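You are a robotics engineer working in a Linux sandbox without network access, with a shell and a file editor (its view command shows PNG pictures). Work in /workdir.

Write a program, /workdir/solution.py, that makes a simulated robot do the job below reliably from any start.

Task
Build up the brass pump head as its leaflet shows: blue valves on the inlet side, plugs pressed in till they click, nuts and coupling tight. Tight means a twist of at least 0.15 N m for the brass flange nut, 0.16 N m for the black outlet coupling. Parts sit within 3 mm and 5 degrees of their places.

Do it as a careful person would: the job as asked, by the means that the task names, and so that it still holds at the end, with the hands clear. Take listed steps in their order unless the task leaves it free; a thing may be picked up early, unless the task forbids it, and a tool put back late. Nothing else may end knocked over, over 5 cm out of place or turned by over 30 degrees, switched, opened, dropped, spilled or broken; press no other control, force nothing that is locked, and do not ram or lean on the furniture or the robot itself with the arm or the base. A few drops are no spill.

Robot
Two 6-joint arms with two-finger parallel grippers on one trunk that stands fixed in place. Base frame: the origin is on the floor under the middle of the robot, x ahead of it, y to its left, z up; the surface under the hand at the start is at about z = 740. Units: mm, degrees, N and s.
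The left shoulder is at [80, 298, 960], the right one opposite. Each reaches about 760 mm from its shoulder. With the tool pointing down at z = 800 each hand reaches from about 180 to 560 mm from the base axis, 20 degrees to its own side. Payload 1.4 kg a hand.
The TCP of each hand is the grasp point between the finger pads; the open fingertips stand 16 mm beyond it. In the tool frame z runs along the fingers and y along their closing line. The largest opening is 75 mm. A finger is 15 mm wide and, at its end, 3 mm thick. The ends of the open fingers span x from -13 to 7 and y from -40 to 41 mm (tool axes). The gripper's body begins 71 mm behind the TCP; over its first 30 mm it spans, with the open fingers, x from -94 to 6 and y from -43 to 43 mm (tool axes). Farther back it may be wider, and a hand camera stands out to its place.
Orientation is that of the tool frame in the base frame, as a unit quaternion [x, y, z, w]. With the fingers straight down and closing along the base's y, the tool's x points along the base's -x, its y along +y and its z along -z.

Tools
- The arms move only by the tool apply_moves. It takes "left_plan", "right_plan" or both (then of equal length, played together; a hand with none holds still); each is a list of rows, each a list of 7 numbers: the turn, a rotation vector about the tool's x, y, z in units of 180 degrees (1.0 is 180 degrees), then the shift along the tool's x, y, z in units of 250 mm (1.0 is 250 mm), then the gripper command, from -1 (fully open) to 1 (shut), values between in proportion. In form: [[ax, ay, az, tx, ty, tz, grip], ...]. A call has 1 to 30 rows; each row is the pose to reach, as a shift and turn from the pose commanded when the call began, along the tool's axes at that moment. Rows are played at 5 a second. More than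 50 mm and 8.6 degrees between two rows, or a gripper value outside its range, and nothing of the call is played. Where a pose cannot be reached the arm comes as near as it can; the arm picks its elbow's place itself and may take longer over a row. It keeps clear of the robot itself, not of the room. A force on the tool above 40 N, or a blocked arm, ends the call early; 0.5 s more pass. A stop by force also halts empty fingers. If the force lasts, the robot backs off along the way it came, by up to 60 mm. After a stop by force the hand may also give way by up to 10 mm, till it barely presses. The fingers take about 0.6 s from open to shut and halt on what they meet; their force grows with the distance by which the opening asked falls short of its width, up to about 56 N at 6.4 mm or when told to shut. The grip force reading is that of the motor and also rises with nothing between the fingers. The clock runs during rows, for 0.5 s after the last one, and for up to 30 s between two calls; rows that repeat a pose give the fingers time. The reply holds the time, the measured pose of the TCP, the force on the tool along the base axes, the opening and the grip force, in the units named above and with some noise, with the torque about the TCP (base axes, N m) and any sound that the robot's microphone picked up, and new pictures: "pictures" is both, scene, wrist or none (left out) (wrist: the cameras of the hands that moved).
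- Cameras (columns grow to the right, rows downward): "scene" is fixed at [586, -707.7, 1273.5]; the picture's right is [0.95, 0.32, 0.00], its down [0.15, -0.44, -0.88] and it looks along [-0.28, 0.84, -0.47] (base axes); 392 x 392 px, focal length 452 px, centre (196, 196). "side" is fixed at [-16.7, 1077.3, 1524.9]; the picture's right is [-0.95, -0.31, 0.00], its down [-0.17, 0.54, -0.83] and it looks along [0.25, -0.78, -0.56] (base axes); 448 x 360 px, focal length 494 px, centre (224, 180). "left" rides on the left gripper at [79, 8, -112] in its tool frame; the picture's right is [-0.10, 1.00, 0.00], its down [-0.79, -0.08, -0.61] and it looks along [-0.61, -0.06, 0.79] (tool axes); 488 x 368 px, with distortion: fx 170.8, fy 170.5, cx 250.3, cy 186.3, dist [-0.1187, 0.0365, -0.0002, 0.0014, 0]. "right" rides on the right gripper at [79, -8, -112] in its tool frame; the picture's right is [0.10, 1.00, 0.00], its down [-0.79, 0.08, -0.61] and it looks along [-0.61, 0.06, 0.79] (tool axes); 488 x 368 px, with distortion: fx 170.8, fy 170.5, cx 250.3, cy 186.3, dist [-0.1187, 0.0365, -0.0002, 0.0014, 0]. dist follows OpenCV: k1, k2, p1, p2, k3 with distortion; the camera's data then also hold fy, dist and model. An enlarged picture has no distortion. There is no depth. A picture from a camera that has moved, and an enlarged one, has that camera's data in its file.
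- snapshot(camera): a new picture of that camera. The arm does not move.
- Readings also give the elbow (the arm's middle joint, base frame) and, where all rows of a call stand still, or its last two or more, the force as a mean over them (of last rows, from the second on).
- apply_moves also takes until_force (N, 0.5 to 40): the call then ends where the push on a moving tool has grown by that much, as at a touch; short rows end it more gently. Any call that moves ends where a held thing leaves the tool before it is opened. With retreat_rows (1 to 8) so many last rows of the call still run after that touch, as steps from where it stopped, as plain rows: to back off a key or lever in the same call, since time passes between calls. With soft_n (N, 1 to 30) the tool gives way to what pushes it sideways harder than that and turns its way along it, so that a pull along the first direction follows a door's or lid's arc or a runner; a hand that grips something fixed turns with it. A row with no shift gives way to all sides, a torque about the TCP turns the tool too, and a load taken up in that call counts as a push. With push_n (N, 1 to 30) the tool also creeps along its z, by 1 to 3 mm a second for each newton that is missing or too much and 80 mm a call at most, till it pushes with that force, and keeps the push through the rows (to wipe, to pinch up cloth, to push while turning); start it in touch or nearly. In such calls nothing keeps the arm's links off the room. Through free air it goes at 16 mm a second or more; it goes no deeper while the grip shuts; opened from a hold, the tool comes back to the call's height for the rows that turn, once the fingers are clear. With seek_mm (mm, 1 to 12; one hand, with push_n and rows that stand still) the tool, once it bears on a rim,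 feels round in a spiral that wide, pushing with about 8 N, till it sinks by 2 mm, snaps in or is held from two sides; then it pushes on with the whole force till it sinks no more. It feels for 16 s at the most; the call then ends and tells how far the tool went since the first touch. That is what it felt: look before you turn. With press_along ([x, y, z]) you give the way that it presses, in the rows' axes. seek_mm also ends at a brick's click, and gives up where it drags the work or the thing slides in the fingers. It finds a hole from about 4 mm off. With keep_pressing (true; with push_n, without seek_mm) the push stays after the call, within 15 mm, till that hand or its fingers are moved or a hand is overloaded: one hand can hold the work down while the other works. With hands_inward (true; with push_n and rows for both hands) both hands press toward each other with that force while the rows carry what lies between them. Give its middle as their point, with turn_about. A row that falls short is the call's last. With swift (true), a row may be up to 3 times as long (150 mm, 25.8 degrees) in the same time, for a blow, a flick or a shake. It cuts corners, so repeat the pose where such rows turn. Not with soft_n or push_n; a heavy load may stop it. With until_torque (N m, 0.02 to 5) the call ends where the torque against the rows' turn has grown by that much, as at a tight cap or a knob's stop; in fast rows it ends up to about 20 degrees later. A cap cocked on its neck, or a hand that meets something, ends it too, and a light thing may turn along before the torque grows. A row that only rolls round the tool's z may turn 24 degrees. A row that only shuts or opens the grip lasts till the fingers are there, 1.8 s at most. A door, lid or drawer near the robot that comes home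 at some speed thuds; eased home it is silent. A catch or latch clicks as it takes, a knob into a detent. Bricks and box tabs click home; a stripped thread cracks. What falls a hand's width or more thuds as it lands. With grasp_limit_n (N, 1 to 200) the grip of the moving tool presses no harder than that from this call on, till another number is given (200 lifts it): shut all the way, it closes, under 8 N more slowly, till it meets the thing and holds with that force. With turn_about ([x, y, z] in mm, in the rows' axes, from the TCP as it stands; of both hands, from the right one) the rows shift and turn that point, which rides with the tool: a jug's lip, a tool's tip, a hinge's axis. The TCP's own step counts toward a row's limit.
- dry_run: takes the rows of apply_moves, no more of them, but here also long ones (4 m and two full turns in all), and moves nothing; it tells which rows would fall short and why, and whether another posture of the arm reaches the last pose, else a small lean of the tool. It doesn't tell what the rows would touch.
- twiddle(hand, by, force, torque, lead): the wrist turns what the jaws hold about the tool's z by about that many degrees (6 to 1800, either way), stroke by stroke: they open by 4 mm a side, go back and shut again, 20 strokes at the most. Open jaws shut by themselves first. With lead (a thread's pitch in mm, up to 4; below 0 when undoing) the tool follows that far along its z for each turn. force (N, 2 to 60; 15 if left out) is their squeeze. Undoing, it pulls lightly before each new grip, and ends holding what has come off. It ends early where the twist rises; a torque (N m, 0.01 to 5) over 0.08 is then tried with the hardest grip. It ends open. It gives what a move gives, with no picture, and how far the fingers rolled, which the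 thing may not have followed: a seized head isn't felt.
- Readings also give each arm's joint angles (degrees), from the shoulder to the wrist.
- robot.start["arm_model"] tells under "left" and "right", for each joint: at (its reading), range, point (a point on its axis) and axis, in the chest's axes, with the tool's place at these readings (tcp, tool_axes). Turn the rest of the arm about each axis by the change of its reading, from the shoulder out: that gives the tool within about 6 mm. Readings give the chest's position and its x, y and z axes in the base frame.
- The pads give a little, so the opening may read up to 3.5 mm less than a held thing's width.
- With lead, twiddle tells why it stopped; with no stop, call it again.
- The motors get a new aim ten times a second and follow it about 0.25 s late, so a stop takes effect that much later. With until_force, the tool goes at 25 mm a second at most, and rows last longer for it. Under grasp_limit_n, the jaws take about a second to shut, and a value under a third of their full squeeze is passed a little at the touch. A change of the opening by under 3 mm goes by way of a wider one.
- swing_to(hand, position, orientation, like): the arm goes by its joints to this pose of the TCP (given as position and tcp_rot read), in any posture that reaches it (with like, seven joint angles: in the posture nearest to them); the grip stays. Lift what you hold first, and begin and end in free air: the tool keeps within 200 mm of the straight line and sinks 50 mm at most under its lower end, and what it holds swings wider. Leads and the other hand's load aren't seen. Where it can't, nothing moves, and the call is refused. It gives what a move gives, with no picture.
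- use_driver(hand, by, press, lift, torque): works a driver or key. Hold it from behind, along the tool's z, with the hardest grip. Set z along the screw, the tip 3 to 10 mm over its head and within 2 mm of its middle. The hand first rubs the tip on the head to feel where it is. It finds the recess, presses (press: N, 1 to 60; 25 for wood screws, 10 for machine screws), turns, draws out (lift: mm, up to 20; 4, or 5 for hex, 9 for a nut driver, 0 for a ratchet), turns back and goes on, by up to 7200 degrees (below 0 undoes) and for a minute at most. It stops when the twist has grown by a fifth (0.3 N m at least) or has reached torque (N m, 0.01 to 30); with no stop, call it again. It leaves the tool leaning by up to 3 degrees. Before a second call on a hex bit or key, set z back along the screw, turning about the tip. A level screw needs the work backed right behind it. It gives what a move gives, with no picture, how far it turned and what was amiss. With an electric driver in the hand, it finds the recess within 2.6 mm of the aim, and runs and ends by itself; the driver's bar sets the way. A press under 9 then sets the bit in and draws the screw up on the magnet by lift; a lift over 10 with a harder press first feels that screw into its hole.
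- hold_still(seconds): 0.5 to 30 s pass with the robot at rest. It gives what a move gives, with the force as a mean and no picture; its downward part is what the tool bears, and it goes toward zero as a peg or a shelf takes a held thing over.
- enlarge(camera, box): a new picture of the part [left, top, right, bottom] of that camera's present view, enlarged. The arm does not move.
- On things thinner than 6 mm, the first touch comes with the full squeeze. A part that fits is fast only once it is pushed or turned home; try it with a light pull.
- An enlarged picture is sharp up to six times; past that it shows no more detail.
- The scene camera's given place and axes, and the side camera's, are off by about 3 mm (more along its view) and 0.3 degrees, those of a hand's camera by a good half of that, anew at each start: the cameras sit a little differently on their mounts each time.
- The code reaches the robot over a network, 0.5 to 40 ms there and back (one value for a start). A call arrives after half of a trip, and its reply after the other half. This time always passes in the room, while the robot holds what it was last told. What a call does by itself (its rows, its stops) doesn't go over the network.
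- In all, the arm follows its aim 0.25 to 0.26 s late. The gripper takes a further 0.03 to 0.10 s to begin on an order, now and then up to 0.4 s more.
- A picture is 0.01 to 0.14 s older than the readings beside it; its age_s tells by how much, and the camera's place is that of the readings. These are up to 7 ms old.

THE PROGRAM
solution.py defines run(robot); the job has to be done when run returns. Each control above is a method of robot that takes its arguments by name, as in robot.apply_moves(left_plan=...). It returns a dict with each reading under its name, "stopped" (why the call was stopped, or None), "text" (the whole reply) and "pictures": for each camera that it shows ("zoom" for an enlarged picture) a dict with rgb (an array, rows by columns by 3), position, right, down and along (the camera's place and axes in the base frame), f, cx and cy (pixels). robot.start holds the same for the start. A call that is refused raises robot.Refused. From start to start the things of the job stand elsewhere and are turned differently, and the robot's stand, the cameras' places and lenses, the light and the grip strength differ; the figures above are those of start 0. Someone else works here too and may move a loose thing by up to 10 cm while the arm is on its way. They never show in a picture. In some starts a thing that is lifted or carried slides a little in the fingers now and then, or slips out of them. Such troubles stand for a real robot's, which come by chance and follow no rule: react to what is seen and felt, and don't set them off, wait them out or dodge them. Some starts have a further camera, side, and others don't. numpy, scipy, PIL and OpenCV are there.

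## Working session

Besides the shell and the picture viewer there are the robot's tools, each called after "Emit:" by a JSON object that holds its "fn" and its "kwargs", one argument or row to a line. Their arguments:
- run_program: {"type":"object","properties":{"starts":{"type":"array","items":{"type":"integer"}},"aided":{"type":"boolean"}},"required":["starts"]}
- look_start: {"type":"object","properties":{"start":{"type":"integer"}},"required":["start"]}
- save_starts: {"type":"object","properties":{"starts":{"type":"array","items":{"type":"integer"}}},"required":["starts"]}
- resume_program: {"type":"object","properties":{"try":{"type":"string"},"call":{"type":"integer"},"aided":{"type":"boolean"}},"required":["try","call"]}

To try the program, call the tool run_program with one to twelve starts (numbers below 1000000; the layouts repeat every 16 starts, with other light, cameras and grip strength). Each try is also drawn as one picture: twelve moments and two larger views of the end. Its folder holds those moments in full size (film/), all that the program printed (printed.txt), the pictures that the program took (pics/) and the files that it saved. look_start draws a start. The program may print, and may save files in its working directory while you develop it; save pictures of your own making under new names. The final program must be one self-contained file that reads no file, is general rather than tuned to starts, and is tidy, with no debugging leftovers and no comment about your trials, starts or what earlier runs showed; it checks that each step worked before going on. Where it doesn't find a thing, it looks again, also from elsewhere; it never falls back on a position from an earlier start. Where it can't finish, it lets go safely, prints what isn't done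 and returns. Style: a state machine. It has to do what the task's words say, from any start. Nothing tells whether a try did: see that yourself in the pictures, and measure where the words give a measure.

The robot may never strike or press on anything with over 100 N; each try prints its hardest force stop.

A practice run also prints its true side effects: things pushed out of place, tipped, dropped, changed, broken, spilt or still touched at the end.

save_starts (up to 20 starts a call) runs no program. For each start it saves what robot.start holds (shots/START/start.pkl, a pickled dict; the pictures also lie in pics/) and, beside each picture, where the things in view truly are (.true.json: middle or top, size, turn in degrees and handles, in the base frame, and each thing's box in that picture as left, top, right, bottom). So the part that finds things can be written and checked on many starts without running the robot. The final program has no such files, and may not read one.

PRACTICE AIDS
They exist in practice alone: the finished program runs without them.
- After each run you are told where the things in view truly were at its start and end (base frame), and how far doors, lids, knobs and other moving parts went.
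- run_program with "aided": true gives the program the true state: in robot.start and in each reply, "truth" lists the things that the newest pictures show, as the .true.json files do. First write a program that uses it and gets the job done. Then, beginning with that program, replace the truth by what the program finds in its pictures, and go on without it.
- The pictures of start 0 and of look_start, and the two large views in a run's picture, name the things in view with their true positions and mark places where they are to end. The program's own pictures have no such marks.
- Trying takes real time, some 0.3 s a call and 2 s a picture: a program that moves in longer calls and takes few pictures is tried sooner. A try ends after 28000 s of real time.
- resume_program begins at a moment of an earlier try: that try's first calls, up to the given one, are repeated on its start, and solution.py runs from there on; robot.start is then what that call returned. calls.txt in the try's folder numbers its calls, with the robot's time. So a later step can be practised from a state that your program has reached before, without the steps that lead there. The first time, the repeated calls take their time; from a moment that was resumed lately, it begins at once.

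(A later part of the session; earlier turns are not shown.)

```bash
cd /workdir && cat src/h_plan.py src/g_bench.py; cat exp/x7.py; cat tools/hook.py
```

```text
# ----------------------------------------------------------------------------------------------
# Planning: poses of the tool are tried by the hundred, and rated for reach and room
# ----------------------------------------------------------------------------------------------

PAD = Pose((0, 0, TIP - 5))    # the point between the fingertips that is put on a part
HOVER = 45.0
LEANS = np.array([-36, -24, -12, 0, 10, 20, 30, 40, 50]) * DEG
HEEL = np.array([-7, 0, TIP])    # the back corner of the fingertips
ARCHES = [size * DEG * np.array(arch) for size in (0, 3, 6, 10, 15, 20, 27, 35)
          for arch in ((0, -1, 0, 1, 0, 0), (0, -0.6, -0.8, 1.1, 0, 0), (0, 0.2, -1.5, 0.8, 0, 0))][2:]


def tool_turn(heading, lean, side=0.0):
    """The fingers point down, but for a lean towards the heading and one across it."""
    return spin(Z, heading) @ spin(X, side + 0 * lean) @ spin(Y, math.pi - lean)


def dip(lean):
    """How far the fingertips reach below the pad's point."""
    return 7 * abs(np.sin(lean)) + 5 * np.cos(lean)


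def upright_grip(kind, heading, lean):
    """The tool's pose on an upright part, counted from the middle of its base."""
    return Pose((kind.tip + dip(lean)) * Z) @ tool_turn(heading, lean) @ PAD.inv


def grips(part):
    """Poses in which the tool can take a part, with a cost for each."""
    kind = part.kind
    if kind is COVERS:
        heading, lean, side, along = combinations(part.heading + np.array([-90, 90]) * DEG, LEANS[1:-1],
                                                  np.array([0, -7, 7, -14, 14, -20, 20]) * DEG, (0, -22, 22))
        turned, pads = tool_turn(heading, lean, side), part.pose @ (kind.shape.middle + np.outer(along, Y))
        closing = turned.R[:, :, 1]
        askew = np.arcsin(abs(closing @ part.pose.up))
        sunk = np.minimum(pads[:, 2] - MAT_Z - 0.8 - dip(lean) - 25 * abs(np.sin(side)), 5)
        bite = dip(lean) + 4 + sunk - 15 * np.sin(askew)
        cost = 3 * lean ** 2 + 8 * askew + abs(along) / 15 + np.maximum(7 - bite, 0)
        tools = Pose(pads - sunk[:, None] * (Z - closing * closing[:, 2:])) @ turned @ PAD.inv
        return tools, np.where((bite > 2.5) & (askew < 24 * DEG), cost, np.inf)
    sides = 2 if part.lying else kind.sides
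    heading, lean = combinations(part.heading * (sides != ROUND) + np.arange(sides) * 2 * math.pi / sides, LEANS)
    if part.lying:
        point = part.pose @ (Z * min(kind.tip + 7, kind.shape.height - 4))
        height = np.maximum(point[2], MAT_Z + 2 + dip(lean))
    else:
        point = part.middle
        height = point[2] - kind.shape.middle[2] + dip(lean) + (kind.tip if part.upright else max(3, kind.shape.height - 17))
    return Pose(point * (X + Y) + np.outer(height, Z)) @ tool_turn(heading, lean) @ PAD.inv, abs(lean)


def slides(kind, held):
    """Where a part may have got to between the fingers: guesses, each with its covariance."""
    if kind is not COVERS:
        return [(held, spread_about(held, PAD, [3, 0.6, 3], [0.7, 6, 0.7]))]
    pivot = Pose(held @ kind.shape.middle, held.R)
    guesses = [pivot @ spin(axis, angle * DEG) @ pivot.inv @ held for axis, angle in ((X, 0), (X, -12), (X, 12), (Y, -24), (Y, 24))]
    return [(guess, spread_about(guess, pivot, [0.8, 4, 4], [4, 4, 1.2])) for guess in guesses]


def way_off(tools):
    """How fingers leave what is between them: along their pads, upwards, and outwards near the stand."""
    way = Z + np.multiply.outer(np.clip((STAND_FRONT + 50 - tools.p[..., 0]) / 55, 0, 1), X)
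    return way - tools.R[..., 1] * (way * tools.R[..., 1]).sum(-1, keepdims=True)


def posture_cost(q):
    """Grows towards the ends of the joints' ranges, and above all as the arm comes straight."""
    cost = (2 * np.exp(-slack(q).clip(0) / (6 * DEG)) + 3 * np.exp((35 * DEG - q[..., ELBOW]) / (12 * DEG))
            + q[..., SIDE] ** 2)
    return np.where((slack(q) > 2.5 * DEG) & (q[..., ELBOW] > 33 * DEG), cost, np.inf)


def rate(bench, arm, tools, opening, rises, but=None, way=Z):
    """The cost of each pose in a stack, also when it is raised along way; inf where it can't be had."""
    q = np.array([arm.calibration.joints(tools.shifted(rise * way)) for rise in rises])
    cost = posture_cost(q).max(0)
    for level in q:
        k = np.flatnonzero(np.isfinite(cost))
        if len(k):
            centres, radii = arm_balls(arm, level[k], opening)
            known, clutter, mat = bench.gaps(centres, radii, but)
            clutter += 12 * (but is not None and but.kind is COVERS)    # its rack may be touched
            nearest = np.minimum(np.minimum(known, clutter).clip(-5), np.where(radii > 4, mat, FAR).clip(0))
            cost[k] += (np.sqrt(radii) * np.exp(-nearest / (2 + radii / 8))).sum(1) / 3
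            cost[k[(np.minimum(known, mat) < 0.3 + radii / 8).any(1) | ~allowed(arm, level[k], opening)]] = np.inf
    return cost


def best_landing(bench, arm, kind, tools, rise, extra=0.0):
    """Of these poses for letting go of a part, the best and its cost."""
    cost = rate(bench, arm, tools, kind.width + 10, (0, rise / 2, rise)) + extra
    cost += 0.2 * abs(arm.calibration.joints(tools)[:, ROLL]) + 0.5 * (math.pi - tools.tilt)
    return tools[cost.argmin()], cost.min()


def best_seating(bench, arm, kind, held, place):
    """The tool's best pose with a held part at its seat, and the cost."""
    sides = 2 if kind is COVERS else ROUND
    tools = bench.seat(kind, place) @ spin(Z, np.arange(sides) * 2 * math.pi / sides) @ held.inv
    deepest = kind.seat if kind is PLUGS else kind.entered
    tool, cost = best_landing(bench, arm, kind, tools.shifted((deepest - kind.seat) * Z), kind.rim - deepest + 35)
    return tool.shifted((kind.seat - deepest) * Z), cost


def best_set_down(bench, arm, kind, held):
    """The tool's best pose for standing a held part on the mat, or else for laying it there, and the cost."""
    spots = bench.free_spots(kind.widest / 2 + 28)
    if not len(spots):
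        return None, math.inf
    handy = abs(norm((spots - arm.chain.foot)[:, :2], axis=1) - 330) + 0.5 * norm(spots - bench.head.p, axis=1)
    spot, heading, tilt, off = combinations(np.argsort(handy)[:40 if kind is COVERS else 12:2], np.arange(0, 360, 30) * DEG,
                                            np.array([0] if kind is COVERS else [0, -90, 90]) * DEG,
                                            np.array([0] if kind is COVERS else [0, -7, 7]) * DEG)
    turned = tool_turn(heading, math.atan2(-held.up[0], -held.up[2]) + tilt + off)
    fingertips = np.concatenate(gripper_pieces(kind.width)[:2]) + 2 * Z
    lowest = (turned @ np.r_[held @ kind.shape.corners, fingertips])[..., 2].min(1)
    tools = turned.shifted(spots[spot] - (turned @ held @ kind.shape.middle) * (X + Y) - np.outer(lowest, Z))
    top_outwards = ((turned @ held).up * unit(spots[spot] - arm.chain.foot)).sum(1)
    roomy = bench.room(tools @ kind.load(held)[:, :3]).min(1) > kind.widest / 2 + 10
    return best_landing(bench, arm, kind, tools, HOVER,
                        np.where(roomy, 20 * abs(off) + (tilt != 0) * (40 + 3 * top_outwards), np.inf))


@dataclass
class Plan:
    arm: Arm
    part: Part
    tool: Pose
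    opening: float
    cost: float
    track: np.ndarray = None    # where a dragged part is led, counted from where it is met

    @property
    def hover(self):
        return self.tool.shifted(HOVER * way_off(self.tool))


def plan_pick(bench, arms, part, onward, spurned):
    """The best way to take a part, or None.

    onward(arm, held) is the cost of what follows; poses like the spurned ones are avoided.
    """
    opening, plans = max(part.kind.width, part.kind.widest - 4) + 13, []
    tools, own_cost = grips(part)
    for tool in spurned:
        own_cost = own_cost + 5 * (norm(tools.twist_to(tool) * np.repeat([1, 1 / DEG], 3), axis=1) < 18)
    for arm in arms:
        cost = own_cost + rate(bench, arm, tools, opening, (0, 15, HOVER), part, way_off(tools))
        cost += 0.5 * np.sqrt(abs(arm.calibration.joints(tools.shifted(HOVER * Z)) - arm.q).max(1))
        tried = set()
        for k in np.argsort(cost)[:np.isfinite(cost).sum()]:
            held = tools[k].inv @ part.pose
            hold = tuple(np.round(held.up, 1))
            if hold not in tried and len(tried) < 50 and all(cost[k] + 2 < plan.cost for plan in plans):
                tried.add(hold)
                plans.append(Plan(arm, part, tools[k], opening, cost[k] + onward(arm, held)))
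    return cheapest(plans)


def cheapest(plans):
    return min((plan for plan in plans if math.isfinite(plan.cost)), key=lambda plan: plan.cost, default=None)


def trail(track, axis):
    """Points along a cover, for each point of a track along which it is dragged by one hole."""
    tail, points = track[0] - 112 * axis, []
    for hole in track:
        axis = unit(hole - tail)
        tail = hole - 112 * axis
        points.append(hole - np.outer(np.linspace(0, 2 * STUD_Y, 9), axis))
    return np.array(points)


def plan_drag(bench, arms, part):
    """How a fingertip in one of its holes can drag a cover to where it can be taken; or None."""
    share, plans = np.linspace(0, 1, 13), []
    for end, ahead, aside in zip(*combinations((-1, 1), (70, 120, 170), (-75, -40, 0, 40, 75))):
        axis, hole = unit(end * part.pose.R[:, 1] * (X + Y)), part.pose @ (0, end * STUD_Y, 8)
        track = np.outer(share, ahead * axis) + np.outer(share ** 3, aside * np.cross(Z, axis))
        swept = trail(hole + track, axis)
        tight = (bench.room(swept, part) - 16).clip(-20, 0)
        cost = (ahead / 100 - tight.mean() * 4 - tight[-1].sum() / 3 + max(STAND_FRONT + 58 - swept[-1, 4, 0], 0) / 3)
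        for arm, heading in zip(*combinations(arms, np.array([-90, -30, 0, 30, 90]) * DEG)) if cost < 40 else ():
            tool = Pose(hole) @ tool_turn(heading, -22 * DEG) @ Pose(-HEEL)
            reach = rate(bench, arm, tool.shifted(track), 0, (0, HOVER), part, way_off(tool)).max()
            plans.append(Plan(arm, part, tool, 0, cost + reach / 2 + heading ** 2, track))
    return cheapest(plans)


@dataclass
class Strokes:
    """How a part is screwed on: with this lean, from the first heading clockwise to the last."""
    arm: Arm
    kind: Kind
    lean: float
    first: float
    last: float
    cost: float

    def heading(self, tool):
        middle = (self.first + self.last) / 2
        return middle + wrap(math.atan2(-tool.R[0, 1], tool.R[1, 1]) - middle)

    def start(self, part):
        """The heading near the first at which the pads meet the part's flats."""
        return self.first + 8 * DEG - (self.first + 8 * DEG - part.yaw) % (2 * math.pi / self.kind.sides)

    def tool(self, part, heading):
        return upright_grip(self.kind, heading, self.lean).shifted(part.p + 0.5 * Z)


def plan_strokes(bench, arms, kind, place):
    """The best strokes on a part at its place, or None."""
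    base, plans = bench.seat(kind, place).p, []
    for arm in arms:
        headings = math.atan2(*(base - arm.chain.foot)[1::-1]) + np.arange(130, -131, -5) * DEG
        for lean in LEANS[LEANS >= 0]:
            tools = upright_grip(kind, headings, lean).shifted(base)
            cost = rate(bench, arm, tools, kind.widest + 9, (0, kind.entered - kind.seat, 30))
            for length in (6, 12, 18, 24, 36) if kind.sides == ROUND else (12, 24, 36):
                spans = np.lib.stride_tricks.sliding_window_view(cost, length + 1).mean(1)
                k = spans.argmin()
                plans.append(Strokes(arm, kind, lean, headings[k], headings[k + length],
                                     spans[k] + 2 * lean + 40 / length + 0.3 * arm.resting))
    return cheapest(plans)


def lookout(bench, arm, point):
    """The cost and the posture of looking down on a point of the mat from well above all things."""
    heading, lean, out = combinations(np.arange(-90, 91, 15) * DEG, np.arange(-10, 51, 10) * DEG, (0, 40, 80))
    outward = math.atan2(*(point - arm.chain.foot)[1::-1])
    tools = (Pose(point + np.outer(out, X)) @ tool_turn(outward + heading, lean)
             @ Pose(np.outer(-215 / np.cos(lean), Z) - 20 * X))
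    behind = point - 35 * X
    cost = (rate(bench, arm, tools, OPEN, (0,)) / 4 + abs(lean) + 0.2 * abs(heading) + out / 100
            + 2 * np.isfinite(STAND.cast(behind, unit(tools @ arm.mount.p - behind))[0]))
    return cost.min() + norm(point - arm.chain.foot) / 2000, arm.calibration.joints(tools[cost.argmin()])


def travel(bench, arm, goal, load=NO_LOAD):
    """Goes to a posture over the lowest arch that keeps clear."""
    share = np.linspace(0, 1, 41)[:, None]
    direct = arm.q + (goal - arm.q) * share ** 2 * (3 - 2 * share)
    best, least = None, -6.0
    for arch in ARCHES:
        path = np.clip(direct + arch * np.sin(math.pi * share).clip(0) ** 0.7, LOWEST + 2 * DEG, HIGHEST - 2 * DEG)
        gaps = np.min(bench.gaps(*arm_balls(arm, path, max(arm.width, arm.opening), load)), 0)
        spare = (gaps - np.minimum(np.minimum(gaps[0] + 80 * share, gaps[-1] + 80 - 80 * share) - 4, 16)).min()
        spare -= 4 * (not allowed(arm, path[3:-3], max(arm.width, arm.opening)).all())
        if spare > least:
            best, least = path, spare
        if spare >= 0:
            break
    if best is None:
        raise Mishap(f"the {arm.side} arm finds no clear way")
    arm.follow(best, rest=1)
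# ----------------------------------------------------------------------------------------------
# The bench: the head as built so far, the loose parts, and a map of where the mat is clear
# ----------------------------------------------------------------------------------------------

CELL = 2.0
LIKELY = 0.56    # the score from which a part is believed in


def level_grid(xs, ys, z):
    return np.stack(np.meshgrid(xs, ys, z), -1)[:, :, 0]


GRID = level_grid(np.arange(-400, 400, CELL), np.arange(-500, 500, CELL), 0.0)


def morph(mask, operation, radius):
    disc = cv2.getStructuringElement(cv2.MORPH_ELLIPSE, (2 * round(radius / CELL) + 1,) * 2)
    return cv2.morphologyEx(mask.astype(np.uint8), operation, disc) > 0


def signed_distance(mask):
    outside, inside = (cv2.distanceTransform(m.astype(np.uint8), cv2.DIST_L2, 5) for m in (~mask, mask))
    return CELL * np.clip(outside - inside, -500, 500)


def find_head(robot, camera):
    """The head's pose from the brass that a camera sees; None if it doesn't show there."""
    lens = robot.snapshot(camera=camera)["pictures"][camera]
    view = View(robot.enlarge(camera=camera, box=[0, 0, *lens["rgb"].shape[1::-1]])["pictures"]["zoom"])
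    cells = level_grid(np.arange(200, 800, 4.0), np.arange(-500, 500, 4.0), MAT_Z + 40)
    row, column, shown = view.index(view.pixels(view.pose.inv @ cells))
    brass = cv2.GaussianBlur(view.stuff[row, column, BRASS] * shown, (0, 0), 12, borderType=cv2.BORDER_CONSTANT)
    for _ in range(3):
        peak = cells.reshape(-1, 3)[brass.argmax()]
        brass[norm(cells - peak, axis=2) < 120] = 0
        frame = picture_box(lens, camera_pose(lens).inv @ ball(peak, 190))
        if frame is None:
            continue
        view = View(robot.enlarge(camera=camera, box=frame)["pictures"]["zoom"])
        guesses = (Pose(peak - 40 * Z) @ spin(Z, yaw * DEG) for yaw in range(0, 360, 40))
        fit = max((fit_shape(view, HEAD, *view.expect(guess, spread([20, 20, 0.1], [0.05, 0.05, 15])))
                   for guess in guesses), key=lambda f: f.support)
        if fit.support > 0.62:
            head = view.pose @ fit.pose
            return Pose([*head.p[:2], MAT_Z]) @ spin(Z, head.yaw)
    return None


class Bench:
    def __init__(self, head):
        self.head, self.built, self.parts, self.failed_grips = head, HEAD, [], []
        self.clear = (head @ GRID)[..., 0] < STAND_FRONT + 20
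        self.to_low = self.to_tall = signed_distance(np.zeros_like(self.clear))

    def seat(self, kind, place):
        return self.head @ Pose([*place, kind.seat])

    def build_in(self, kind, place):
        self.built = Shape(self.built.solids + [s.moved(np.r_[place, kind.seat]) for s in kind.shape.solids])

    def things(self, but=None):
        return [(STAND, Pose()), (self.built, self.head)] + [(p.kind.shape, p.pose) for p in self.parts if p is not but]

    def sight(self, arm, view):
        """Calibrates the arm on the head as its picture shows it; tells whether that worked."""
        if view is None:
            return False
        fit = fit_shape(view, self.built, *view.expect(self.head, spread(0.05, 0.02)))
        if fit.support < 0.52 or fit.count < 150:
            return False
        arm.learn(view, fit, self.head)
        return True

    def close_view(self, arm, point, radius):
        """An enlarged picture round a point, without what the robot's own stand hides."""
        view = arm.look(ball(point, radius), 60)
        if view is not None:
            ahead = [(x, point[1] + y, 857) for x in (STAND_FRONT - 60, STAND_FRONT) for y in range(-200, 201, 20)]
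            ahead = view.pose.inv @ np.array(ahead)
            ahead = ahead[unit(ahead)[:, 2] > 0.2]
            if len(ahead) > 2:
                view.hide(ahead, 0.0)
        return view

    def inspect(self, arm, point, heading, kinds, expected=False):
        """Looks closely at a point and notes the part that lies there, if any."""
        view = self.close_view(arm, point, 115 if COVERS in kinds else 42)
        part = view and identify(view, point, heading, kinds)
        if not part or part.score < LIKELY - 0.1 * (expected and norm(part.middle - point) < 8):
            return None
        self.parts = [other for other in self.parts if norm(other.middle - part.middle) > 16] + [part]
        return part

    def _covered(self, view, things):
        """The cells that these things hide in a picture."""
        mask, eye = np.zeros(GRID.shape[:2], np.uint8), self.head.inv @ view.pose.p
        for shape, pose in things:
            for solid in shape.solids:
                corners = self.head.inv @ pose @ solid.corners
                if corners[:, 2].max() < eye[2] - 10:
                    cells = (eye + (corners - eye) * eye[2] / (eye[2] - corners[:, 2:]) - GRID[0, 0]) / CELL
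                    cv2.fillConvexPoly(mask, cv2.convexHull(np.rint(cells[:, :2]).astype(np.int32)), 1)
        return morph(mask, cv2.MORPH_DILATE, 4)

    def _gone(self, view, part):
        points, stuff = probes(view, part.kind.shape, view.pose.inv @ part.pose, 200)
        row, column, shown = view.index(view.pixels(view.pose.inv @ part.pose @ points[(stuff != MAT) & (stuff != ANY)]))
        return (view.stuff[row, column, MAT] * shown).sum() > 0.6 * len(shown)

    def scan(self, arm, centre, radius):
        """Brings the parts and the map up to date round a point."""
        view = self.close_view(arm, centre, radius)
        if view is None:
            return
        self.parts = [p for p in self.parts if norm(p.middle - centre) > radius or not self._gone(view, p)]
        cells = self.head @ GRID
        row, column, shown = view.index(view.pixels(view.pose.inv @ cells))
        stuff = view.stuff[row, column]
        mat = shown & (stuff[..., MAT] > 0.5)
        odd = shown & ~mat & ~self._covered(view, self.things())
        odd &= ~morph(morph(odd, cv2.MORPH_ERODE, 35), cv2.MORPH_DILATE, 39) & (stuff[..., WOOD] < 0.5)
        count, labels = cv2.connectedComponents(morph(odd, cv2.MORPH_OPEN, 4).astype(np.uint8))
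        for blob in (labels == k for k in range(1, count)):
            middle, size, angle = cv2.minAreaRect(cells[blob][:, :2].astype(np.float32))
            point = view.on_level(view.pixels(view.pose.inv @ np.r_[middle, MAT_Z]), MAT_Z + 11)
            look = stuff[blob].mean(0)
            kinds = [k for k in KINDS if (k is COVERS) == (max(size) > 110) and look[list(k.stuffs)].sum() > 0.15]
            if kinds and blob.sum() > 24 and norm(point - centre) < radius:
                self.inspect(arm, point, (angle + 90 * (size[0] > size[1])) * DEG, kinds)
        self.clear &= ~morph(shown & (stuff[..., WOOD] > 0.5), cv2.MORPH_OPEN, 2)
        self.clear |= mat | self._covered(view, self.things()[1:])
        self._chart()

    def _chart(self):
        """Whatever isn't clear is taken for low clutter, or for a tall, sloping thing where it is wide."""
        tall = morph(morph(~self.clear, cv2.MORPH_OPEN, 35), cv2.MORPH_DILATE, 16) & ~self.clear
        self.to_tall = signed_distance(morph(tall, cv2.MORPH_CLOSE, 25))
        self.to_low = signed_distance(morph(~self.clear, cv2.MORPH_OPEN, 2))

    def clutter(self, points):
        """How far the low and the tall clutter are from points, seen from above."""
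        at = np.rint((self.head.inv @ points - GRID[0, 0])[..., 1::-1] / CELL).astype(int)
        at = tuple(np.moveaxis(np.clip(at, 0, np.array(GRID.shape[:2]) - 1), -1, 0))
        return self.to_low[at], self.to_tall[at]

    def gaps(self, centres, radii, but=None):
        """How far each ball of a stack of clouds is from known things, from clutter and from the mat."""
        known = np.min([shape.gaps(pose.inv @ centres, radii) for shape, pose in self.things(but)], 0)
        height = centres[..., 2] - MAT_Z
        low, tall = self.clutter(centres)
        clutter = np.minimum(np.maximum(low, height - 14), np.maximum(0.85 * tall + 0.53 * height, height - 170))
        return known, np.minimum(clutter - radii, FAR), height - radii

    def room(self, points, but=None):
        """How far points are from anything on the mat, seen from above."""
        low, tall = self.clutter(points)
        level = (points * (X + Y) + (MAT_Z + 8) * Z).reshape(-1, 1, 3)
        known = np.min([shape.gaps(pose.inv @ level, np.array([FAR])) for shape, pose in self.things(but)[1:]], 0) + FAR
        return np.minimum(np.minimum(low, tall - 30), known.reshape(low.shape))

    def free_spots(self, radius):
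        """Points of the mat with nothing within this radius."""
        spots = (self.head @ GRID[::12, ::12]).reshape(-1, 3)
        return spots[(self.room(spots) > radius) & (spots[:, 0] > STAND_FRONT + 80)]
CAP=680
COVERS.seat=56
def _init(j,robot,_old=Job.__init__):
    _old(j,robot)
    j.steps=[s for s in j.steps if s.kind in (COVERS,COUPLINGS) or s.kind is NUTS and s.place==STUDS[int(robot.start['left_position'][0]*10)%4]]
Job.__init__=_init
def _choose(j,_old=Job.choose):
    if j.steps: return _old(j)
    j.steps=[Step(COUPLINGS,OUTLET,j.bench.seat(COUPLINGS,OUTLET))]; arm=j.arm; S=j.plan; pv=j.seat.p
    arm.opening=52; t=S.tool(j.step.pose,S.first-20*DEG); j.arm.follow(arm.calibration.joints(S.tool(j.step.pose.shifted(35*Z),np.linspace(S.heading(arm.tool),S.first-20*DEG,12)))); arm.glide(t,.15,rest=1); arm.grip(0); t0=arm.tool
    for a in list(-np.arange(1,7,.5))+list(range(-4,24,2))+[27,30,34,38]:
        arm.play([arm.calibration.joints(turned_about(t0,pv,a*DEG))+BALANCE]*2); note('TW',a,(S.heading(t0)-S.heading(arm.tool))/DEG,arm.width,arm.torque,arm.heard)
        if 'crack' in arm.heard: break
    arm.play([arm.q+BALANCE]); j.steps=[]; return State.FINISH
Job.choose=_choose
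# ---- development hook (not in the final program)
import pickle, time, traceback, base64, zlib
np.set_printoptions(precision=2, suppress=True, linewidth=200)
LOG=[]; FITS=[]; NOTES=[]; SNAPS={}; STATE=dict(t=0)
def note(*a):
    NOTES.append(f"[{len(LOG)} {STATE['t']:.0f}s] "+' '.join(f'{x:.2f}' if isinstance(x,(float,np.floating)) else ' '.join(str(x).split()).replace('[ ','[').replace(' ]',']') if isinstance(x,np.ndarray) else str(x) for x in a))
def twdeg(t): return np.r_[t[:3],np.degrees(t[3:])]
def peek(robot,c,r=45,cam='scene'):
    lens=robot.start['pictures'].get(cam); b=lens and picture_box(lens,camera_pose(lens).inv@ball(c,r))
    return b and robot.enlarge(camera=cam,box=b)['pictures']['zoom']
class Rec:
    def __init__(s, robot):
        s.r=robot; s.start=robot.start; s.Refused=robot.Refused
        if RESUME:
            pics={c:dict(p,rgb=np.zeros(p['rgb'],np.uint8)) for c,p in RESUME['start']['pictures'].items()}
            s.start={**RESUME['start'],**{k:v for k,v in robot.start.items() if k!='arm_model'},'pictures':pics}
    def __getattr__(s, name):
        def f(**kw):
            t0=time.time()
            try: rep=getattr(s.r,name)(**kw)
            except s.Refused as e: note('   >> refused',name,e); raise
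            d={k:v for k,v in rep.items() if k!='pictures'}; STATE['t']=rep.get('t',STATE['t'])
            d['pictures']={c:{a:b for a,b in p.items() if a!='rgb'} for c,p in rep.get('pictures',{}).items()}
            LOG.append(dict(n=len(LOG)+1,name=name,kw=kw,rep=d,dt=time.time()-t0))
            extra=[l for l in rep['text'].split('\n') if not l.startswith(('t:','left_','right_','chest','left joints allow','right joints allow'))]
            if extra and name not in('enlarge','snapshot','dry_run'): note('   >>',name,' | '.join(extra))
            return rep
        return f
_View_init=View.__init__
def _vi(s,*a,**k): _View_init(s,*a,**k); s.n=len(LOG); LOG[-1]['cam']=(s.pose.p,s.pose.R,s.doubt)
View.__init__=_vi
_fit_edges=fit_edges
def fit_edges(view,shape,start,prior,covariance,*a,**k):
    f=_fit_edges(view,shape,start,prior,covariance,*a,**k)
    name=next((n for n,v in globals().items() if v is shape),'HEAD')
    old=[i for i in range(max(0,len(FITS)-8),len(FITS)) if FITS[i]['n']==view.n and FITS[i]['name']==name]
    if old and FITS[old[0]]['support']>=f.support: return f
    if old: FITS.pop(old[0])
    FITS.append(dict(n=view.n,name=name,pix=visible_edges(view,shape,f.pose)[1].astype(np.float32),support=f.support,count=f.count,pose=(f.pose.p,f.pose.R),prior=(prior.p,prior.R),cov=covariance,cam=(view.pose.p,view.pose.R),hidden=cv2.imencode('.png',view.hidden)[1]))
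    return f
def _wrap(owner,name,after):
    old=getattr(owner,name) if owner else globals()[name]
    def new(*a,**k): r=old(*a,**k); after(r,*a); return r
    setattr(owner,name,new) if owner else globals().__setitem__(name,new)
_wrap(None,'identify',lambda p,v,pt,h,ks:note('  identify',p.kind.name,p.score,p.middle.round(1),'tilt',round(p.pose.tilt/DEG),'heading',round(p.heading/DEG)) if p.score>.45 and (STATE.get('state')!='survey' or p.score<.66 and p.score>.5 or p.pose.tilt>.03 and p.score>.5) else 0)
_wrap(None,'plan_pick',lambda p,*a:note('  plan',*((p.arm.side,p.cost,np.degrees(p.arm.calibration.joints(p.tool)).round(),'lean',round(180-p.tool.tilt/DEG)) if p else (None,))))
_wrap(None,'plan_drag',lambda p,*a:note('  dragplan',*((p.arm.side,p.cost,np.degrees(p.arm.calibration.joints(p.tool)).round(),p.tool@HEEL,p.track[-1]) if p else (None,))))
_learn=Arm.learn
def _l(s,v,f,pl):
    t=s.tool; _learn(s,v,f,pl)
    if norm(s.tool.p-t.p)>1.2 and STATE.get('state')!='survey' or f.support<.6: note('  sight',f.support,f.count,s.tool.p-t.p)
Arm.learn=_l
def _snap(j):
    b=j.bench
    SNAPS[len(LOG)]=dict(head=(b.head.p,b.head.R),parts=[(KINDS.index(p.kind),p.pose.p,p.pose.R,p.score) for p in b.parts],clear=np.packbits(b.clear),steps=[(KINDS.index(s.kind),s.place) for s in j.steps],arm=j.arms.index(j.arm),
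        arms=[dict(q=a.q,aim=a.aim,opening=a.opening,width=a.width,state=a.calibration.state.copy(),cov=a.calibration.covariance.copy(),seen=a.calibration.seen_at) for a in j.arms],state=STATE['state'])
def _restore(j):
    S=RESUME; b=j.bench=Bench(Pose(*S['head'])); b.parts=[Part(KINDS[k],Pose(p,R),s) for k,p,R,s in S['parts']]
    b.clear=np.unpackbits(S['clear']).reshape(b.clear.shape)>0; b._chart(); left=[(KINDS[k],p) for k,p in S['steps']]
    for st in j.steps:
        if (st.kind,st.place) not in left: b.build_in(st.kind,st.place)
    j.steps=[Step(*s) for s in left]; j.arm=j.arms[S['arm']]
    for a,d in zip(j.arms,S['arms']):
        a.q,a.aim,a.opening,a.width=d['q'],d['aim'],d['opening'],d['width']; c=a.calibration; c.state,c.covariance,c.seen_at=d['state'],d['cov'],d['seen']
    return State[S['state'].upper()]
def _state(name):
    old=getattr(Job,name)
    def new(j):
        if name=='find_head' and RESUME: return _restore(j)
        STATE['state']=name; STATE['job']=j
        if name in('choose','grasp','drag','recover','engage') and j.bench: _snap(j)
        if STATE['t']>globals().get('CAP',2600) and name!='finish': note('TIME CAP'); return State.FINISH
        if name not in('screw','regrip','align','insert','release','check'): note(name.upper(),*((j.kind.name,j.step.place) if name=='choose' and j.steps else ()))
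        try: r=old(j)
        except (Mishap,j.robot.Refused) as e: note('MISHAP',e); raise
        if name=='survey': note('  parts',[sum(p.kind is k for p in j.bench.parts) for k in KINDS],j.bench.head.p)
        return r
    setattr(Job,name,new)
for _s in State: _state(_s.name.lower())
_run=run
def run(robot):
    robot=Rec(robot); t0=time.time(); c0=time.process_time()
    try: _run(robot)
    except BaseException: print(traceback.format_exc()[-1200:]); note(traceback.format_exc())
    finally:
        st={k:v for k,v in robot.start.items() if k!='pictures'}; st['pictures']={c:dict(p,rgb=np.shape(p['rgb'])) for c,p in robot.start['pictures'].items()}
        pickle.dump((st,LOG,FITS),open('log.pkl','wb')); pickle.dump((st,SNAPS),open('snaps.pkl','wb')); open('notes.txt','w').write('\n'.join(NOTES)+'\n')
        print(f"calls {len(LOG)} sim {STATE['t']:.0f} real {time.time()-t0:.0f} cpu {time.process_time()-c0:.0f}")
```

```bash
cd /workdir && for s in 55 58; do echo == $s; grep -E "TW|wrench" runs/018_start$s/notes.txt | cut -c1-150; done
```

```text
== 55
[288 456s]   wrench 3.00 18.00 [-0.1 -0.33 0.54] [0.14 1.14 -2.8 2.44 0.65 2.75] 56.41 
[406 666s]   wrench 3.00 34.00 [0.02 -0.08 0.41] [0.01 0.18 -0.86 0.89 0.73 2.55] 33.40 
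[407 668s]   wrench 3.50 34.00 [-0.12 0.08 0.41] [0.07 0.22 -0.91 0.94 0.57 2.62] 34.20 
[408 669s]   wrench 4.00 34.00 [-0.24 0.33 0.41] [0.04 0.28 -1.06 1.1 0.52 2.64] 35.50 
[409 670s]   wrench 4.00 34.00 [-0.17 0.34 0.4] [-0.03 0.35 -1.16 1.2 0.51 2.64] 36.80 
[410 671s]   wrench 4.50 34.00 [-0.19 0.22 0.52] [0.13 0.39 -1.29 1.45 0.82 3.67] 37.60 
[418 682s] TW -1.00 -0.21 34.80 [0.02 0.01 -0.09] 
[419 683s] TW -1.50 -0.09 34.80 [-0.02 0.01 -0.12] 
[420 684s] TW -2.00 -0.25 34.80 [0.01 0.1 -0.18] 
[421 685s] TW -2.50 -0.25 34.80 [0. -0.01 -0.33] 
[422 686s] TW -3.00 -0.37 34.80 [0.03 0.01 -0.43] 
[423 687s] TW -3.50 -0.78 34.80 [0.14 0.12 -0.39] 
[424 688s] TW -4.00 -1.42 34.80 [0.13 -0.01 -0.39] 
[425 688s] TW -4.50 -1.99 34.80 [0.1 0.17 -0.4] 
[426 690s] TW -5.00 -2.39 34.80 [0.13 0.24 -0.39] 
[427 690s] TW -5.50 -2.98 34.80 [0.16 -0.04 -0.39] 
[428 691s] TW -6.00 -3.14 34.80 [0.09 -0.05 -0.4] 
[429 692s] TW -6.50 -3.65 34.80 [0.11 0.15 -0.41] 
[430 693s] TW -4 -3.61 34.80 [0.07 0.13 -0.09] 
[431 694s] TW -2 -3.56 34.80 [0.12 0.21 0.22] 
[432 695s] TW 0 -2.54 34.80 [0.04 -0.14 0.36] 
[433 696s] TW 2 -0.73 34.80 [-0.06 0.04 0.36] 
[434 697s] TW 4 -0.37 34.80 [0.11 0.11 0.73] 
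[435 698s] TW 6 -0.15 34.80 [0.15 0.35 1.06] 
[436 699s] TW 8 2.32 35.00 [0.1 0.3 1.03] 
[437 700s] TW 10 5.03 35.00 [0.08 0.22 0.92] 
[438 701s] TW 12 7.18 35.00 [0.1 0.3 0.8] 
[439 702s] TW 14 9.40 35.00 [0.04 0.16 0.73] 
[440 703s] TW 16 12.31 34.80 [0.03 0.07 0.58] 
[441 704s] TW 18 14.58 34.50 [0.04 0.13 0.55] 
[442 705s] TW 20 17.71 34.20 [0.01 0.17 0.26] 
[443 706s] TW 22 18.61 34.20 [0.08 -0.03 0.58] 
[444 707s] TW 27 21.49 34.00 [0.06 0.14 0.86] 
[445 708s] TW 30 23.27 34.00 [0.16 0.11 1.15] 
[446 709s] TW 34 26.36 34.50 [0.2 0.27 1.24] 
[447 710s] TW 38 31.52 35.00 [0.15 -0.02 1.01] 
== 58
[254 421s]   wrench 3.00 17.90 [0.15 -0.01 0.26] [-0.06 -0.14 -0.11 -0.14 0.28 1.74] -11.60 
[255 422s]   wrench 3.50 17.90 [0.2 -0.03 0.28] [-0.05 -0.16 -0.14 -0.01 0.27 2.13] -10.50 
[256 423s]   wrench 4.00 17.90 [0.04 -0.03 0.54] [-0.06 -0.16 -0.12 -0.07 0.44 3.52] -10.30 
[343 584s]   wrench 3.00 33.90 [0.18 -0.49 0.09] [0.03 -0.73 0.92 -1.19 0.09 1.15] -81.50 
[351 593s]   wrench 3.00 33.90 [0.22 -0.52 0.1] [0.01 -0.68 0.84 -1.16 0.12 1.35] -78.00 
[364 617s]   wrench 3.00 34.20 [0.24 -0.51 0.1] [-0.06 -0.63 0.78 -1.08 -0.01 1.27] -80.10 
[372 625s]   wrench 3.00 34.20 [0.03 -0.09 0.11] [0.02 -0.54 0.59 -1. 0.07 1.26] -75.90 
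[387 655s]   wrench 3.00 34.20 [0.1 0.05 0.4] [-0.06 0.27 -0.98 1.09 0.31 2.27] 63.50 
[388 656s]   wrench 3.50 34.20 [-0.09 0.4 0.42] [0.03 0.44 -1.34 1.37 0.29 2.69] 64.31 
[389 657s]   wrench 4.00 34.20 [0.03 0.25 0.63] [0.05 0.43 -1.28 1.53 0.42 3.84] 64.50 
[397 669s] TW -1.00 -0.10 34.40 [0.03 -0.03 -0.09] 
[398 670s] TW -1.50 -0.05 34.40 [-0.09 0.07 -0.26] 
[399 671s] TW -2.00 -0.06 34.40 [-0.13 0.07 -0.24] 
[400 672s] TW -2.50 -0.19 34.40 [0.02 -0.04 -0.34] 
[401 673s] TW -3.00 -0.27 34.40 [-0.08 0.05 -0.38] 
[402 674s] TW -3.50 -0.79 34.40 [-0.17 0.38 -0.4] 
[403 675s] TW -4.00 -1.11 34.40 [-0.2 0.55 -0.42] 
[404 676s] TW -4.50 -1.50 34.40 [-0.19 0.52 -0.38] 
[405 677s] TW -5.00 -2.27 34.40 [0.11 -0.21 -0.38] 
[406 678s] TW -5.50 -2.97 34.40 [-0.04 -0.02 -0.4] 
[407 679s] TW -6.00 -3.50 34.40 [-0.15 0.27 -0.4] 
[408 680s] TW -6.50 -3.82 34.40 [-0.3 0.61 -0.38] 
[409 681s] TW -4 -4.18 34.40 [-0.11 0.37 -0.02] 
[410 682s] TW -2 -4.19 34.40 [-0.05 0.34 0.34] 
[411 682s] TW 0 -2.88 34.40 [0.14 -0.4 0.37] 
[412 683s] TW 2 -1.10 34.40 [0.21 -0.57 0.41] 
[413 684s] TW 4 0.40 34.40 [0.1 -0.04 0.58] 
[414 685s] TW 6 2.76 34.20 [0.03 0.21 0.61] 
[415 686s] TW 8 3.96 34.20 [0.09 0.04 0.71] 
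[416 687s] TW 10 5.22 34.20 [0.02 0.21 0.88] 
[417 688s] TW 12 6.76 34.20 [0.03 0.22 0.93] 
[418 689s] TW 14 8.02 34.20 [-0.05 0.43 1.11] 
[419 690s] TW 16 9.31 34.20 [-0.12 0.7 1.31] 
[420 691s] TW 18 10.97 34.20 [-0.07 0.54 1.3] 
[421 692s] TW 20 12.55 34.40 [-0.06 0.64 1.39] 
[422 693s] TW 22 14.76 34.40 [-0.04 0.6 1.27] 
[423 694s] TW 27 23.20 33.90 [-0.07 0.07 0.41] 
[424 695s] TW 30 26.48 33.60 [0. 0.1 0.52] 
[425 696s] TW 34 29.44 33.00 [0.01 0.14 0.68] 
[426 696s] TW 38 32.86 33.00 [0.03 0.16 0.83] 
```

```bash
cd /workdir && for s in 57; do echo == $s; sed -n '/CHOOSE flange/,$p;/CHOOSE nut/,$p' runs/018_start$s/notes.txt | grep -v trim | cut -c1-170 | head -90; done
```

```text
== 57
[164 215s] CHOOSE nut (27.0, 76.0)
[164 215s]   plan left 5.64 [-63. 57. 71. 24. 19. 30.] lean 30
[164 215s] APPROACH
[170 228s]   identify nut 0.81 [283.2 -202.5 746.9] tilt 0 heading 23
[170 228s]   plan left 4.99 [-64. 57. 71. 24. 19. 30.] lean 30
[170 228s] GRASP
[171 232s]   down [-0.71 1.53 -2.4]
[172 233s]   width 17.80
[174 234s]   held 0.77 [-0.2 0.5 -0.1 0.5 -0. 0.1]
[174 234s] CARRY
[176 238s]   held 0.75 [0. 0.1 -0. 0. 0.2 -0.1]
[178 240s]   held 0.80 [0. 0. 0.1 -0.3 0.2 0.1]
[181 246s]   peck 0 [0.36 0.05 -5.26] [0.45 -0.05] 0.00 -5.26
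[184 248s]   seated 0.75 163 [-0. -0.01 7.85]
[184 248s] ENGAGE
[184 248s]   strokes left [0. 72.9 -107.1] 3.28
[187 254s]   sight 0.68 228 [0.93 -0.26 0.71]
[187 254s]   seated 0.75 185 [0.22 0.1 7.5]
[189 257s]   start [0.1 0.6 0.3] 18.90
[191 263s]   stroke 1 False 135.45 [-0.7 -0.3 -0.8] 18.10 [-0.08 -0.15 0.07]
[195 272s]   start [-0.9 -0.6 -1.4] 24.30
[196 273s]    >> apply_moves stopped in row 4 (left hand): the torque grew by the amount asked; the commanded pose is now the measured one
[197 274s]   stroke 2 True 4.69 [-1.5 -0.2 -1.1] 18.40 [-0.05 -0.13 0.09]
[197 274s] TIGHTEN
[199 276s]   wrench 3.00 18.10 [0.03 0.28 0.1] [0.07 0.3 -0.87 0.4 -0.02 1.38] -88.10 
[203 280s]   start [-1.5 -0.5 -0.7] 18.60
[204 281s]    >> apply_moves stopped in row 4 (left hand): the torque grew by the amount asked; the commanded pose is now the measured one
[205 282s]   stroke 3 True 3.97 [-1.3 -1. -0.8] 18.60 [-0.07 -0.21 0.1]
[205 282s] TIGHTEN
[207 284s]   wrench 3.00 18.10 [0.03 0.15 0.08] [0.07 0.28 -0.92 0.37 -0.04 1.41] -84.20 
[211 287s]   start [-1.4 -0. -1.8] 21.90
[212 289s]    >> apply_moves stopped in row 4 (left hand): the torque grew by the amount asked; the commanded pose is now the measured one
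[213 290s]   stroke 4 True 10.55 [-1.1 -0.2 -0.7] 18.60 [-0.12 -0.14 0.09]
[213 290s] TIGHTEN
[215 292s]   wrench 3.00 18.10 [0.1 0.17 0.1] [0.04 0.29 -0.94 0.36 -0.03 1.46] -73.90 
[219 296s]   start [-1.2 0.2 -1.8] 21.90
[220 297s]    >> apply_moves stopped in row 4 (left hand): the torque grew by the amount asked; the commanded pose is now the measured one
[221 298s]   stroke 5 True 5.98 [-1.4 -0.4 -0.7] 18.60 [0.04 0. 0.08]
[221 298s] TIGHTEN
[223 300s]   wrench 3.00 18.10 [0.05 0.13 0.14] [-0. 0.21 -0.82 0.35 -0.05 1.23] -68.00 
[227 303s]   seated 0.74 176 [-0. 0.04 7.37]
[228 304s]   start [-2.1 -0.7 -1.5] 18.60
[229 306s]    >> apply_moves stopped in row 5 (left hand): the torque grew by the amount asked; the commanded pose is now the measured one
[230 306s]   stroke 6 True 9.69 [-1.9 -1.1 -1.4] 18.60 [0.06 -0.02 0.05]
[230 306s] TIGHTEN
[232 309s]   wrench 3.00 18.10 [0.04 0.25 0.06] [-0.06 0.18 -0.76 0.37 -0.04 1.3] -58.80 
[236 312s]   start [-1.7 -0.3 -1.7] 22.70
[237 314s]    >> apply_moves stopped in row 5 (left hand): the torque grew by the amount asked; the commanded pose is now the measured one
[238 314s]   stroke 7 True 11.73 [-2. -0.7 -1.3] 18.60 [-0.01 -0.1 0.1]
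[238 314s] TIGHTEN
[240 317s]   wrench 3.00 18.10 [0.17 0.21 0.12] [-0. 0.19 -0.74 0.31 -0. 1.26] -47.49 
[244 321s]   start [-1.9 -0.2 -1.4] 18.60
[245 322s]    >> apply_moves stopped in row 4 (left hand): the torque grew by the amount asked; the commanded pose is now the measured one
[246 323s]   stroke 8 True 7.35 [-2.5 -0.9 -1.6] 18.60 [0.06 -0.02 0.11]
[246 323s] TIGHTEN
[248 325s]   wrench 3.00 18.10 [0.08 0.23 0.11] [-0.14 0.13 -0.66 0.22 -0.04 1.25] -40.71 
[252 330s]   start [-0.8 1.4 -0.8] 18.40
[253 332s]    >> apply_moves stopped in row 4 (left hand): the torque grew by the amount asked; the commanded pose is now the measured one
[254 332s]   stroke 9 True 6.74 [-1. 0.3 -1.] 18.10 [-0.03 -0.22 0.1]
[254 332s] TIGHTEN
[256 335s]   wrench 3.00 17.80 [-0.01 0.18 0.09] [0.05 0.3 -0.91 0.47 -0.01 1.08] -91.50 
[260 339s]   start [-1.1 0.4 -0.5] 18.40
[261 340s]    >> apply_moves stopped in row 4 (left hand): the torque grew by the amount asked; the commanded pose is now the measured one
[262 341s]   stroke 10 True 5.33 [-1.8 -1. -0.7] 18.40 [-0.02 0. 0.11]
[262 341s] TIGHTEN
[264 343s]   wrench 3.00 18.10 [0.04 0.22 0.09] [0.03 0.25 -0.83 0.36 0. 1.26] -86.40 
[268 346s]   seated 0.73 183 [-0.06 -0.01 7.24]
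[269 347s]   start [-0.8 -0.6 -2.] 18.60
[270 349s]    >> apply_moves stopped in row 4 (left hand): the torque grew by the amount asked; the commanded pose is now the measured one
[271 349s]   stroke 11 True 8.46 [-0.5 -0.5 -2.2] 18.40 [-0.01 -0.03 0.07]
[271 349s] TIGHTEN
[273 351s]   wrench 3.00 18.10 [0.05 0.22 0.08] [-0.06 0.27 -0.86 0.43 -0.01 1.21] -77.80 
[277 355s]   start [-0.8 -0.5 -0.8] 18.60
[278 357s]    >> apply_moves stopped in row 4 (left hand): the torque grew by the amount asked; the commanded pose is now the measured one
[279 358s]   stroke 12 True 7.99 [-1.1 -1.1 -0.7] 18.60 [0.09 -0.08 0.09]
[279 358s] TIGHTEN
[281 360s]   wrench 3.00 18.10 [0.12 0.16 0.1] [0.05 0.28 -0.92 0.34 -0.02 1.47] -70.40 
[285 363s] MISHAP the fingers didn't close on the nut
[285 363s] RECOVER
[289 367s]   seated 0.77 172 [0.05 0.15 6.99]
[289 367s] ENGAGE
[289 367s]   strokes left [0. 72.9 -107.1] 3.28
[291 369s]   seated 0.76 172 [-0.14 -0.21 7.72]
[293 373s]   start [-0.9 0.2 0.6] 18.60
[294 374s]    >> apply_moves stopped in row 4 (left hand): the torque grew by the amount asked; the commanded pose is now the measured one
[295 375s]   stroke 14 True 8.10 [-0.6 0.1 0.5] 18.40 [0.1 0.01 0.15]
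[295 375s] TIGHTEN
[297 377s]   wrench 3.00 18.10 [0.13 0.29 0.1] [0.06 0.25 -0.82 0.36 -0. 1.42] -62.50 
[301 381s]   start [-2. -0.9 -1.9] 18.60
[302 384s]    >> apply_moves stopped in row 7 (left hand): the torque grew by the amount asked; the commanded pose is now the measured one
```

```bash
cd /workdir && for s in 60 61; do echo == $s; sed -n '/CHOOSE nut/,$p' runs/018_start$s/notes.txt | grep -vE "trim|TIGHTEN|>>|start" | cut -c1-130 | head -42; done
```

```text
== 60
[187 272s] CHOOSE nut (27.0, 76.0)
[187 272s]   plan left 5.65 [-33. 57. 72. 20. 12. 16.] lean 30
[187 272s] APPROACH
[191 275s]   identify nut 0.82 [513.6 -23.7 746.8] tilt 0 heading 7
[191 275s]   plan left 5.27 [-33. 57. 73. 20. 11. 15.] lean 30
[191 275s] GRASP
[192 279s]   down [0.26 1.51 -0.32]
[193 280s]   width 18.00
[195 282s]   held 0.76 [-0.4 0.2 -0.7 0.4 0.4 0.5]
[195 282s] CARRY
[197 284s]   held 0.81 [0.1 -0.1 -0.1 -0.2 0. 0.]
[199 287s]   held 0.83 [0.1 -0.1 -0.1 -0. -0.1 0.]
[201 290s]   peck 0 [0.68 -1.17 -4.47] [0.35 -0.46] 0.00 -4.47
[204 293s]   seated 0.80 167 [0.14 0.14 8.45]
[204 293s] ENGAGE
[204 293s]   strokes left [0. 68.67 -111.33] 3.17
[207 298s]   seated 0.79 176 [0.62 -0.47 8.39]
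[211 308s]   stroke 1 False 154.22 [0.5 2.3 -3.1] 18.40 [-0.23 -0.12 0.12]
[217 319s]   stroke 2 True 17.63 [0.7 -1. -1.4] 18.40 [-0.12 -0.09 0.08]
[219 321s]   wrench 3.00 18.20 [0.22 0.36 0.08] [-0.14 0.22 -0.77 0.41 -0.1 1.41] -67.90 
[225 327s]   stroke 3 True 9.34 [-0.3 -2.3 -1.7] 18.40 [0.05 -0.12 0.11]
[227 330s]   wrench 3.00 18.20 [0.13 0.32 0.09] [-0.12 0.22 -0.8 0.43 -0.13 1.27] -59.00 
[233 335s]   stroke 4 True 6.91 [-0.1 -1.5 -1.2] 18.40 [-0.05 -0.13 0.08]
[235 338s]   wrench 3.00 18.20 [0.25 0.3 0.11] [-0.07 0.26 -0.75 0.41 -0.12 1.14] -52.20 
[241 344s]   stroke 5 True 7.44 [-0.8 -1.8 -1.3] 18.40 [0.02 -0.02 0.08]
[243 346s]   wrench 3.00 18.20 [0.24 0.26 0.05] [-0.07 0.15 -0.68 0.33 -0.02 1.14] -45.40 
[247 348s]   seated 0.77 186 [0.4 -0.41 7.84]
[250 352s]   stroke 6 True 7.43 [-0.4 -1.6 -2.3] 18.40 [-0.11 -0.2 0.05]
[252 354s]   wrench 3.00 18.20 [0.2 0.29 0.07] [-0.1 0.16 -0.63 0.32 -0.12 1.1] -38.60 
[258 360s]   stroke 7 True 9.37 [-0.7 -1.3 -1.8] 18.40 [0.1 -0.03 0.13]
[260 362s]   wrench 3.00 18.20 [0.21 0.17 0.08] [-0.06 0.07 -0.54 0.28 -0.1 1.28] -30.20 
[266 369s]   stroke 8 True 8.89 [0.8 -1.3 -1.5] 18.40 [0.06 0.05 0.08]
[268 371s]   wrench 3.00 18.20 [0.09 0.38 0.09] [-0.06 0.25 -0.81 0.45 -0.03 1.29] -78.00 
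[274 378s]   stroke 9 True 36.66 [-0.8 -1.9 -0.8] 18.40 [-0.05 -0.13 0.09]
[276 379s]   wrench 3.00 18.20 [0.26 0.29 0.08] [-0.14 0.14 -0.66 0.29 -0.03 1.12] -43.00 
[282 385s]   stroke 10 True 10.66 [-0.4 -1.1 -1.5] 18.40 [-0.12 -0.13 0.04]
[284 387s]   wrench 3.00 18.20 [0.26 0.23 0.08] [-0.09 0.1 -0.57 0.31 -0.13 0.98] -33.30 
[288 391s]   seated 0.77 183 [0.78 -0.35 6.92]
[291 394s]   stroke 11 True 9.52 [1. -1.2 -1.1] 18.40 [0.04 -0.02 0.05]
[293 396s]   wrench 3.00 18.20 [0.12 0.31 0.07] [-0.03 0.26 -0.82 0.48 -0.03 1.1] -81.00 
[299 404s]   stroke 12 True 47.43 [-0.9 -1.6 -1.3] 18.40 [0. -0.07 0.08]
[301 406s]   wrench 3.00 18.20 [0.3 0.25 0.09] [-0.08 0.13 -0.6 0.32 -0.06 1.11] -36.40 
== 61
[119 156s] CHOOSE nut (27.0, -76.0)
[119 156s]   plan right 4.75 [-17. 54. 75. 46. 11. 75.] lean 10
[119 156s] APPROACH
[125 161s]   identify nut 0.75 [512.7 -425. 746.9] tilt 0 heading -14
[125 161s]   plan right 4.59 [-17. 54. 75. 44. 10. 60.] lean 10
[125 161s] GRASP
[127 169s]   down [-0.15 2.49 0.3]
[128 170s]   width 18.20
[130 172s]   held 0.65 [-1.1 -1.1 0.7 1.7 0.5 0.]
[130 172s]     slid 0.65 [-1.3 -0.9 0.9 2.1 0.6 0.1]
[130 172s] CARRY
[132 176s]   held 0.76 [-0.1 0. 0.1 -0.3 0. 0.5]
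[134 178s]   held 0.76 [-0. 0. 0.1 -0.3 0. 0.2]
[140 189s]   peck 0 [2.86 -0.76 -6.82] [0.33 -0.16] 0.00 -6.82
[143 191s]   seated 0.76 181 [0.07 -0.18 7.82]
[143 191s] ENGAGE
[143 191s]   strokes right [0. 111.01 -68.99] 3.15
[146 196s]   seated 0.75 176 [0.23 0.03 7.51]
[150 202s]   stroke 1 True 5.22 [-1.2 -2.2 -2.6] 18.40 [0.02 -0.13 0.07]
[152 204s]   wrench 3.00 18.00 [0. 0.16 0.09] [-0.05 0.14 -0.65 0.25 -0.15 1.13] -44.60 
[158 210s]   stroke 2 True 4.38 [-1. -1.5 -0.8] 18.40 [-0.02 -0.02 0.08]
[160 212s]   wrench 3.00 18.00 [0.01 0.13 0.09] [-0.02 0.09 -0.57 0.18 -0.03 1.23] -40.50 
[166 221s]   stroke 3 False 132.48 [1.3 2.8 -2.4] 18.40 [-0.04 -0.03 0.06]
[172 232s]   stroke 4 True 4.77 [-0.1 -1.3 -1.3] 18.40 [0.05 -0.17 0.1]
[174 234s]   wrench 3.00 18.00 [-0.1 0.12 0.04] [0.02 0.18 -0.72 0.34 -0.06 1.07] -80.50 
[180 240s]   stroke 5 True 7.31 [-0.2 -1.2 -1.5] 18.40 [-0.01 -0.05 0.11]
[182 243s]   wrench 3.00 18.00 [-0.07 0.17 0.06] [0.07 0.17 -0.76 0.3 0.03 1.15] -73.40 
[186 246s]   seated 0.69 179 [0.01 0.02 6.68]
[189 249s]   stroke 6 True 8.16 [-0.4 0. -2.6] 18.40 [0.02 0. 0.09]
[191 251s]   wrench 3.00 18.00 [0. 0.26 0.07] [0.08 0.22 -0.77 0.33 -0.01 1.33] -65.60 
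[197 258s]   stroke 7 True 10.77 [-0.6 -0.5 -2.] 18.40 [0.01 -0.02 0.11]
[199 260s]   wrench 3.00 18.00 [0. 0.3 0.14] [0.02 0.2 -0.74 0.28 -0.04 1.38] -55.70 
[205 266s]   stroke 8 True 12.45 [-0.4 0.4 -0.9] 18.40 [-0.04 -0.19 0.09]
[207 268s]   wrench 3.00 18.00 [0.08 0.21 0.08] [-0.13 0.09 -0.59 0.25 -0.14 1.02] -44.00 
[213 278s]   stroke 9 False 136.53 [1.6 2.5 -2.5] 18.40 [0.03 -0.21 0.08]
[219 288s]   stroke 10 True 5.17 [-0.1 -1.3 -1.9] 18.40 [0.02 0.02 0.1]
[221 290s]   wrench 3.00 18.00 [-0.08 0.13 0.08] [-0.03 0.23 -0.72 0.26 -0.04 1.1] -80.50 
[225 293s]   seated 0.68 192 [-0.18 0.2 5.62]
[228 296s]   stroke 11 True 6.35 [-0.4 -2.2 -1.3] 18.40 [0.05 0.05 0.08]
[230 298s]   wrench 3.00 18.00 [-0.01 0.22 0.1] [0.04 0.2 -0.73 0.31 -0.05 0.99] -74.00 
[236 304s]   stroke 12 True 13.49 [-1. -0.6 -2.4] 18.40 [0.06 -0.01 0.09]
[238 307s]   wrench 3.00 18.00 [-0.03 0.23 0.07] [-0.02 0.2 -0.72 0.3 -0.05 1.3] -61.70 
```

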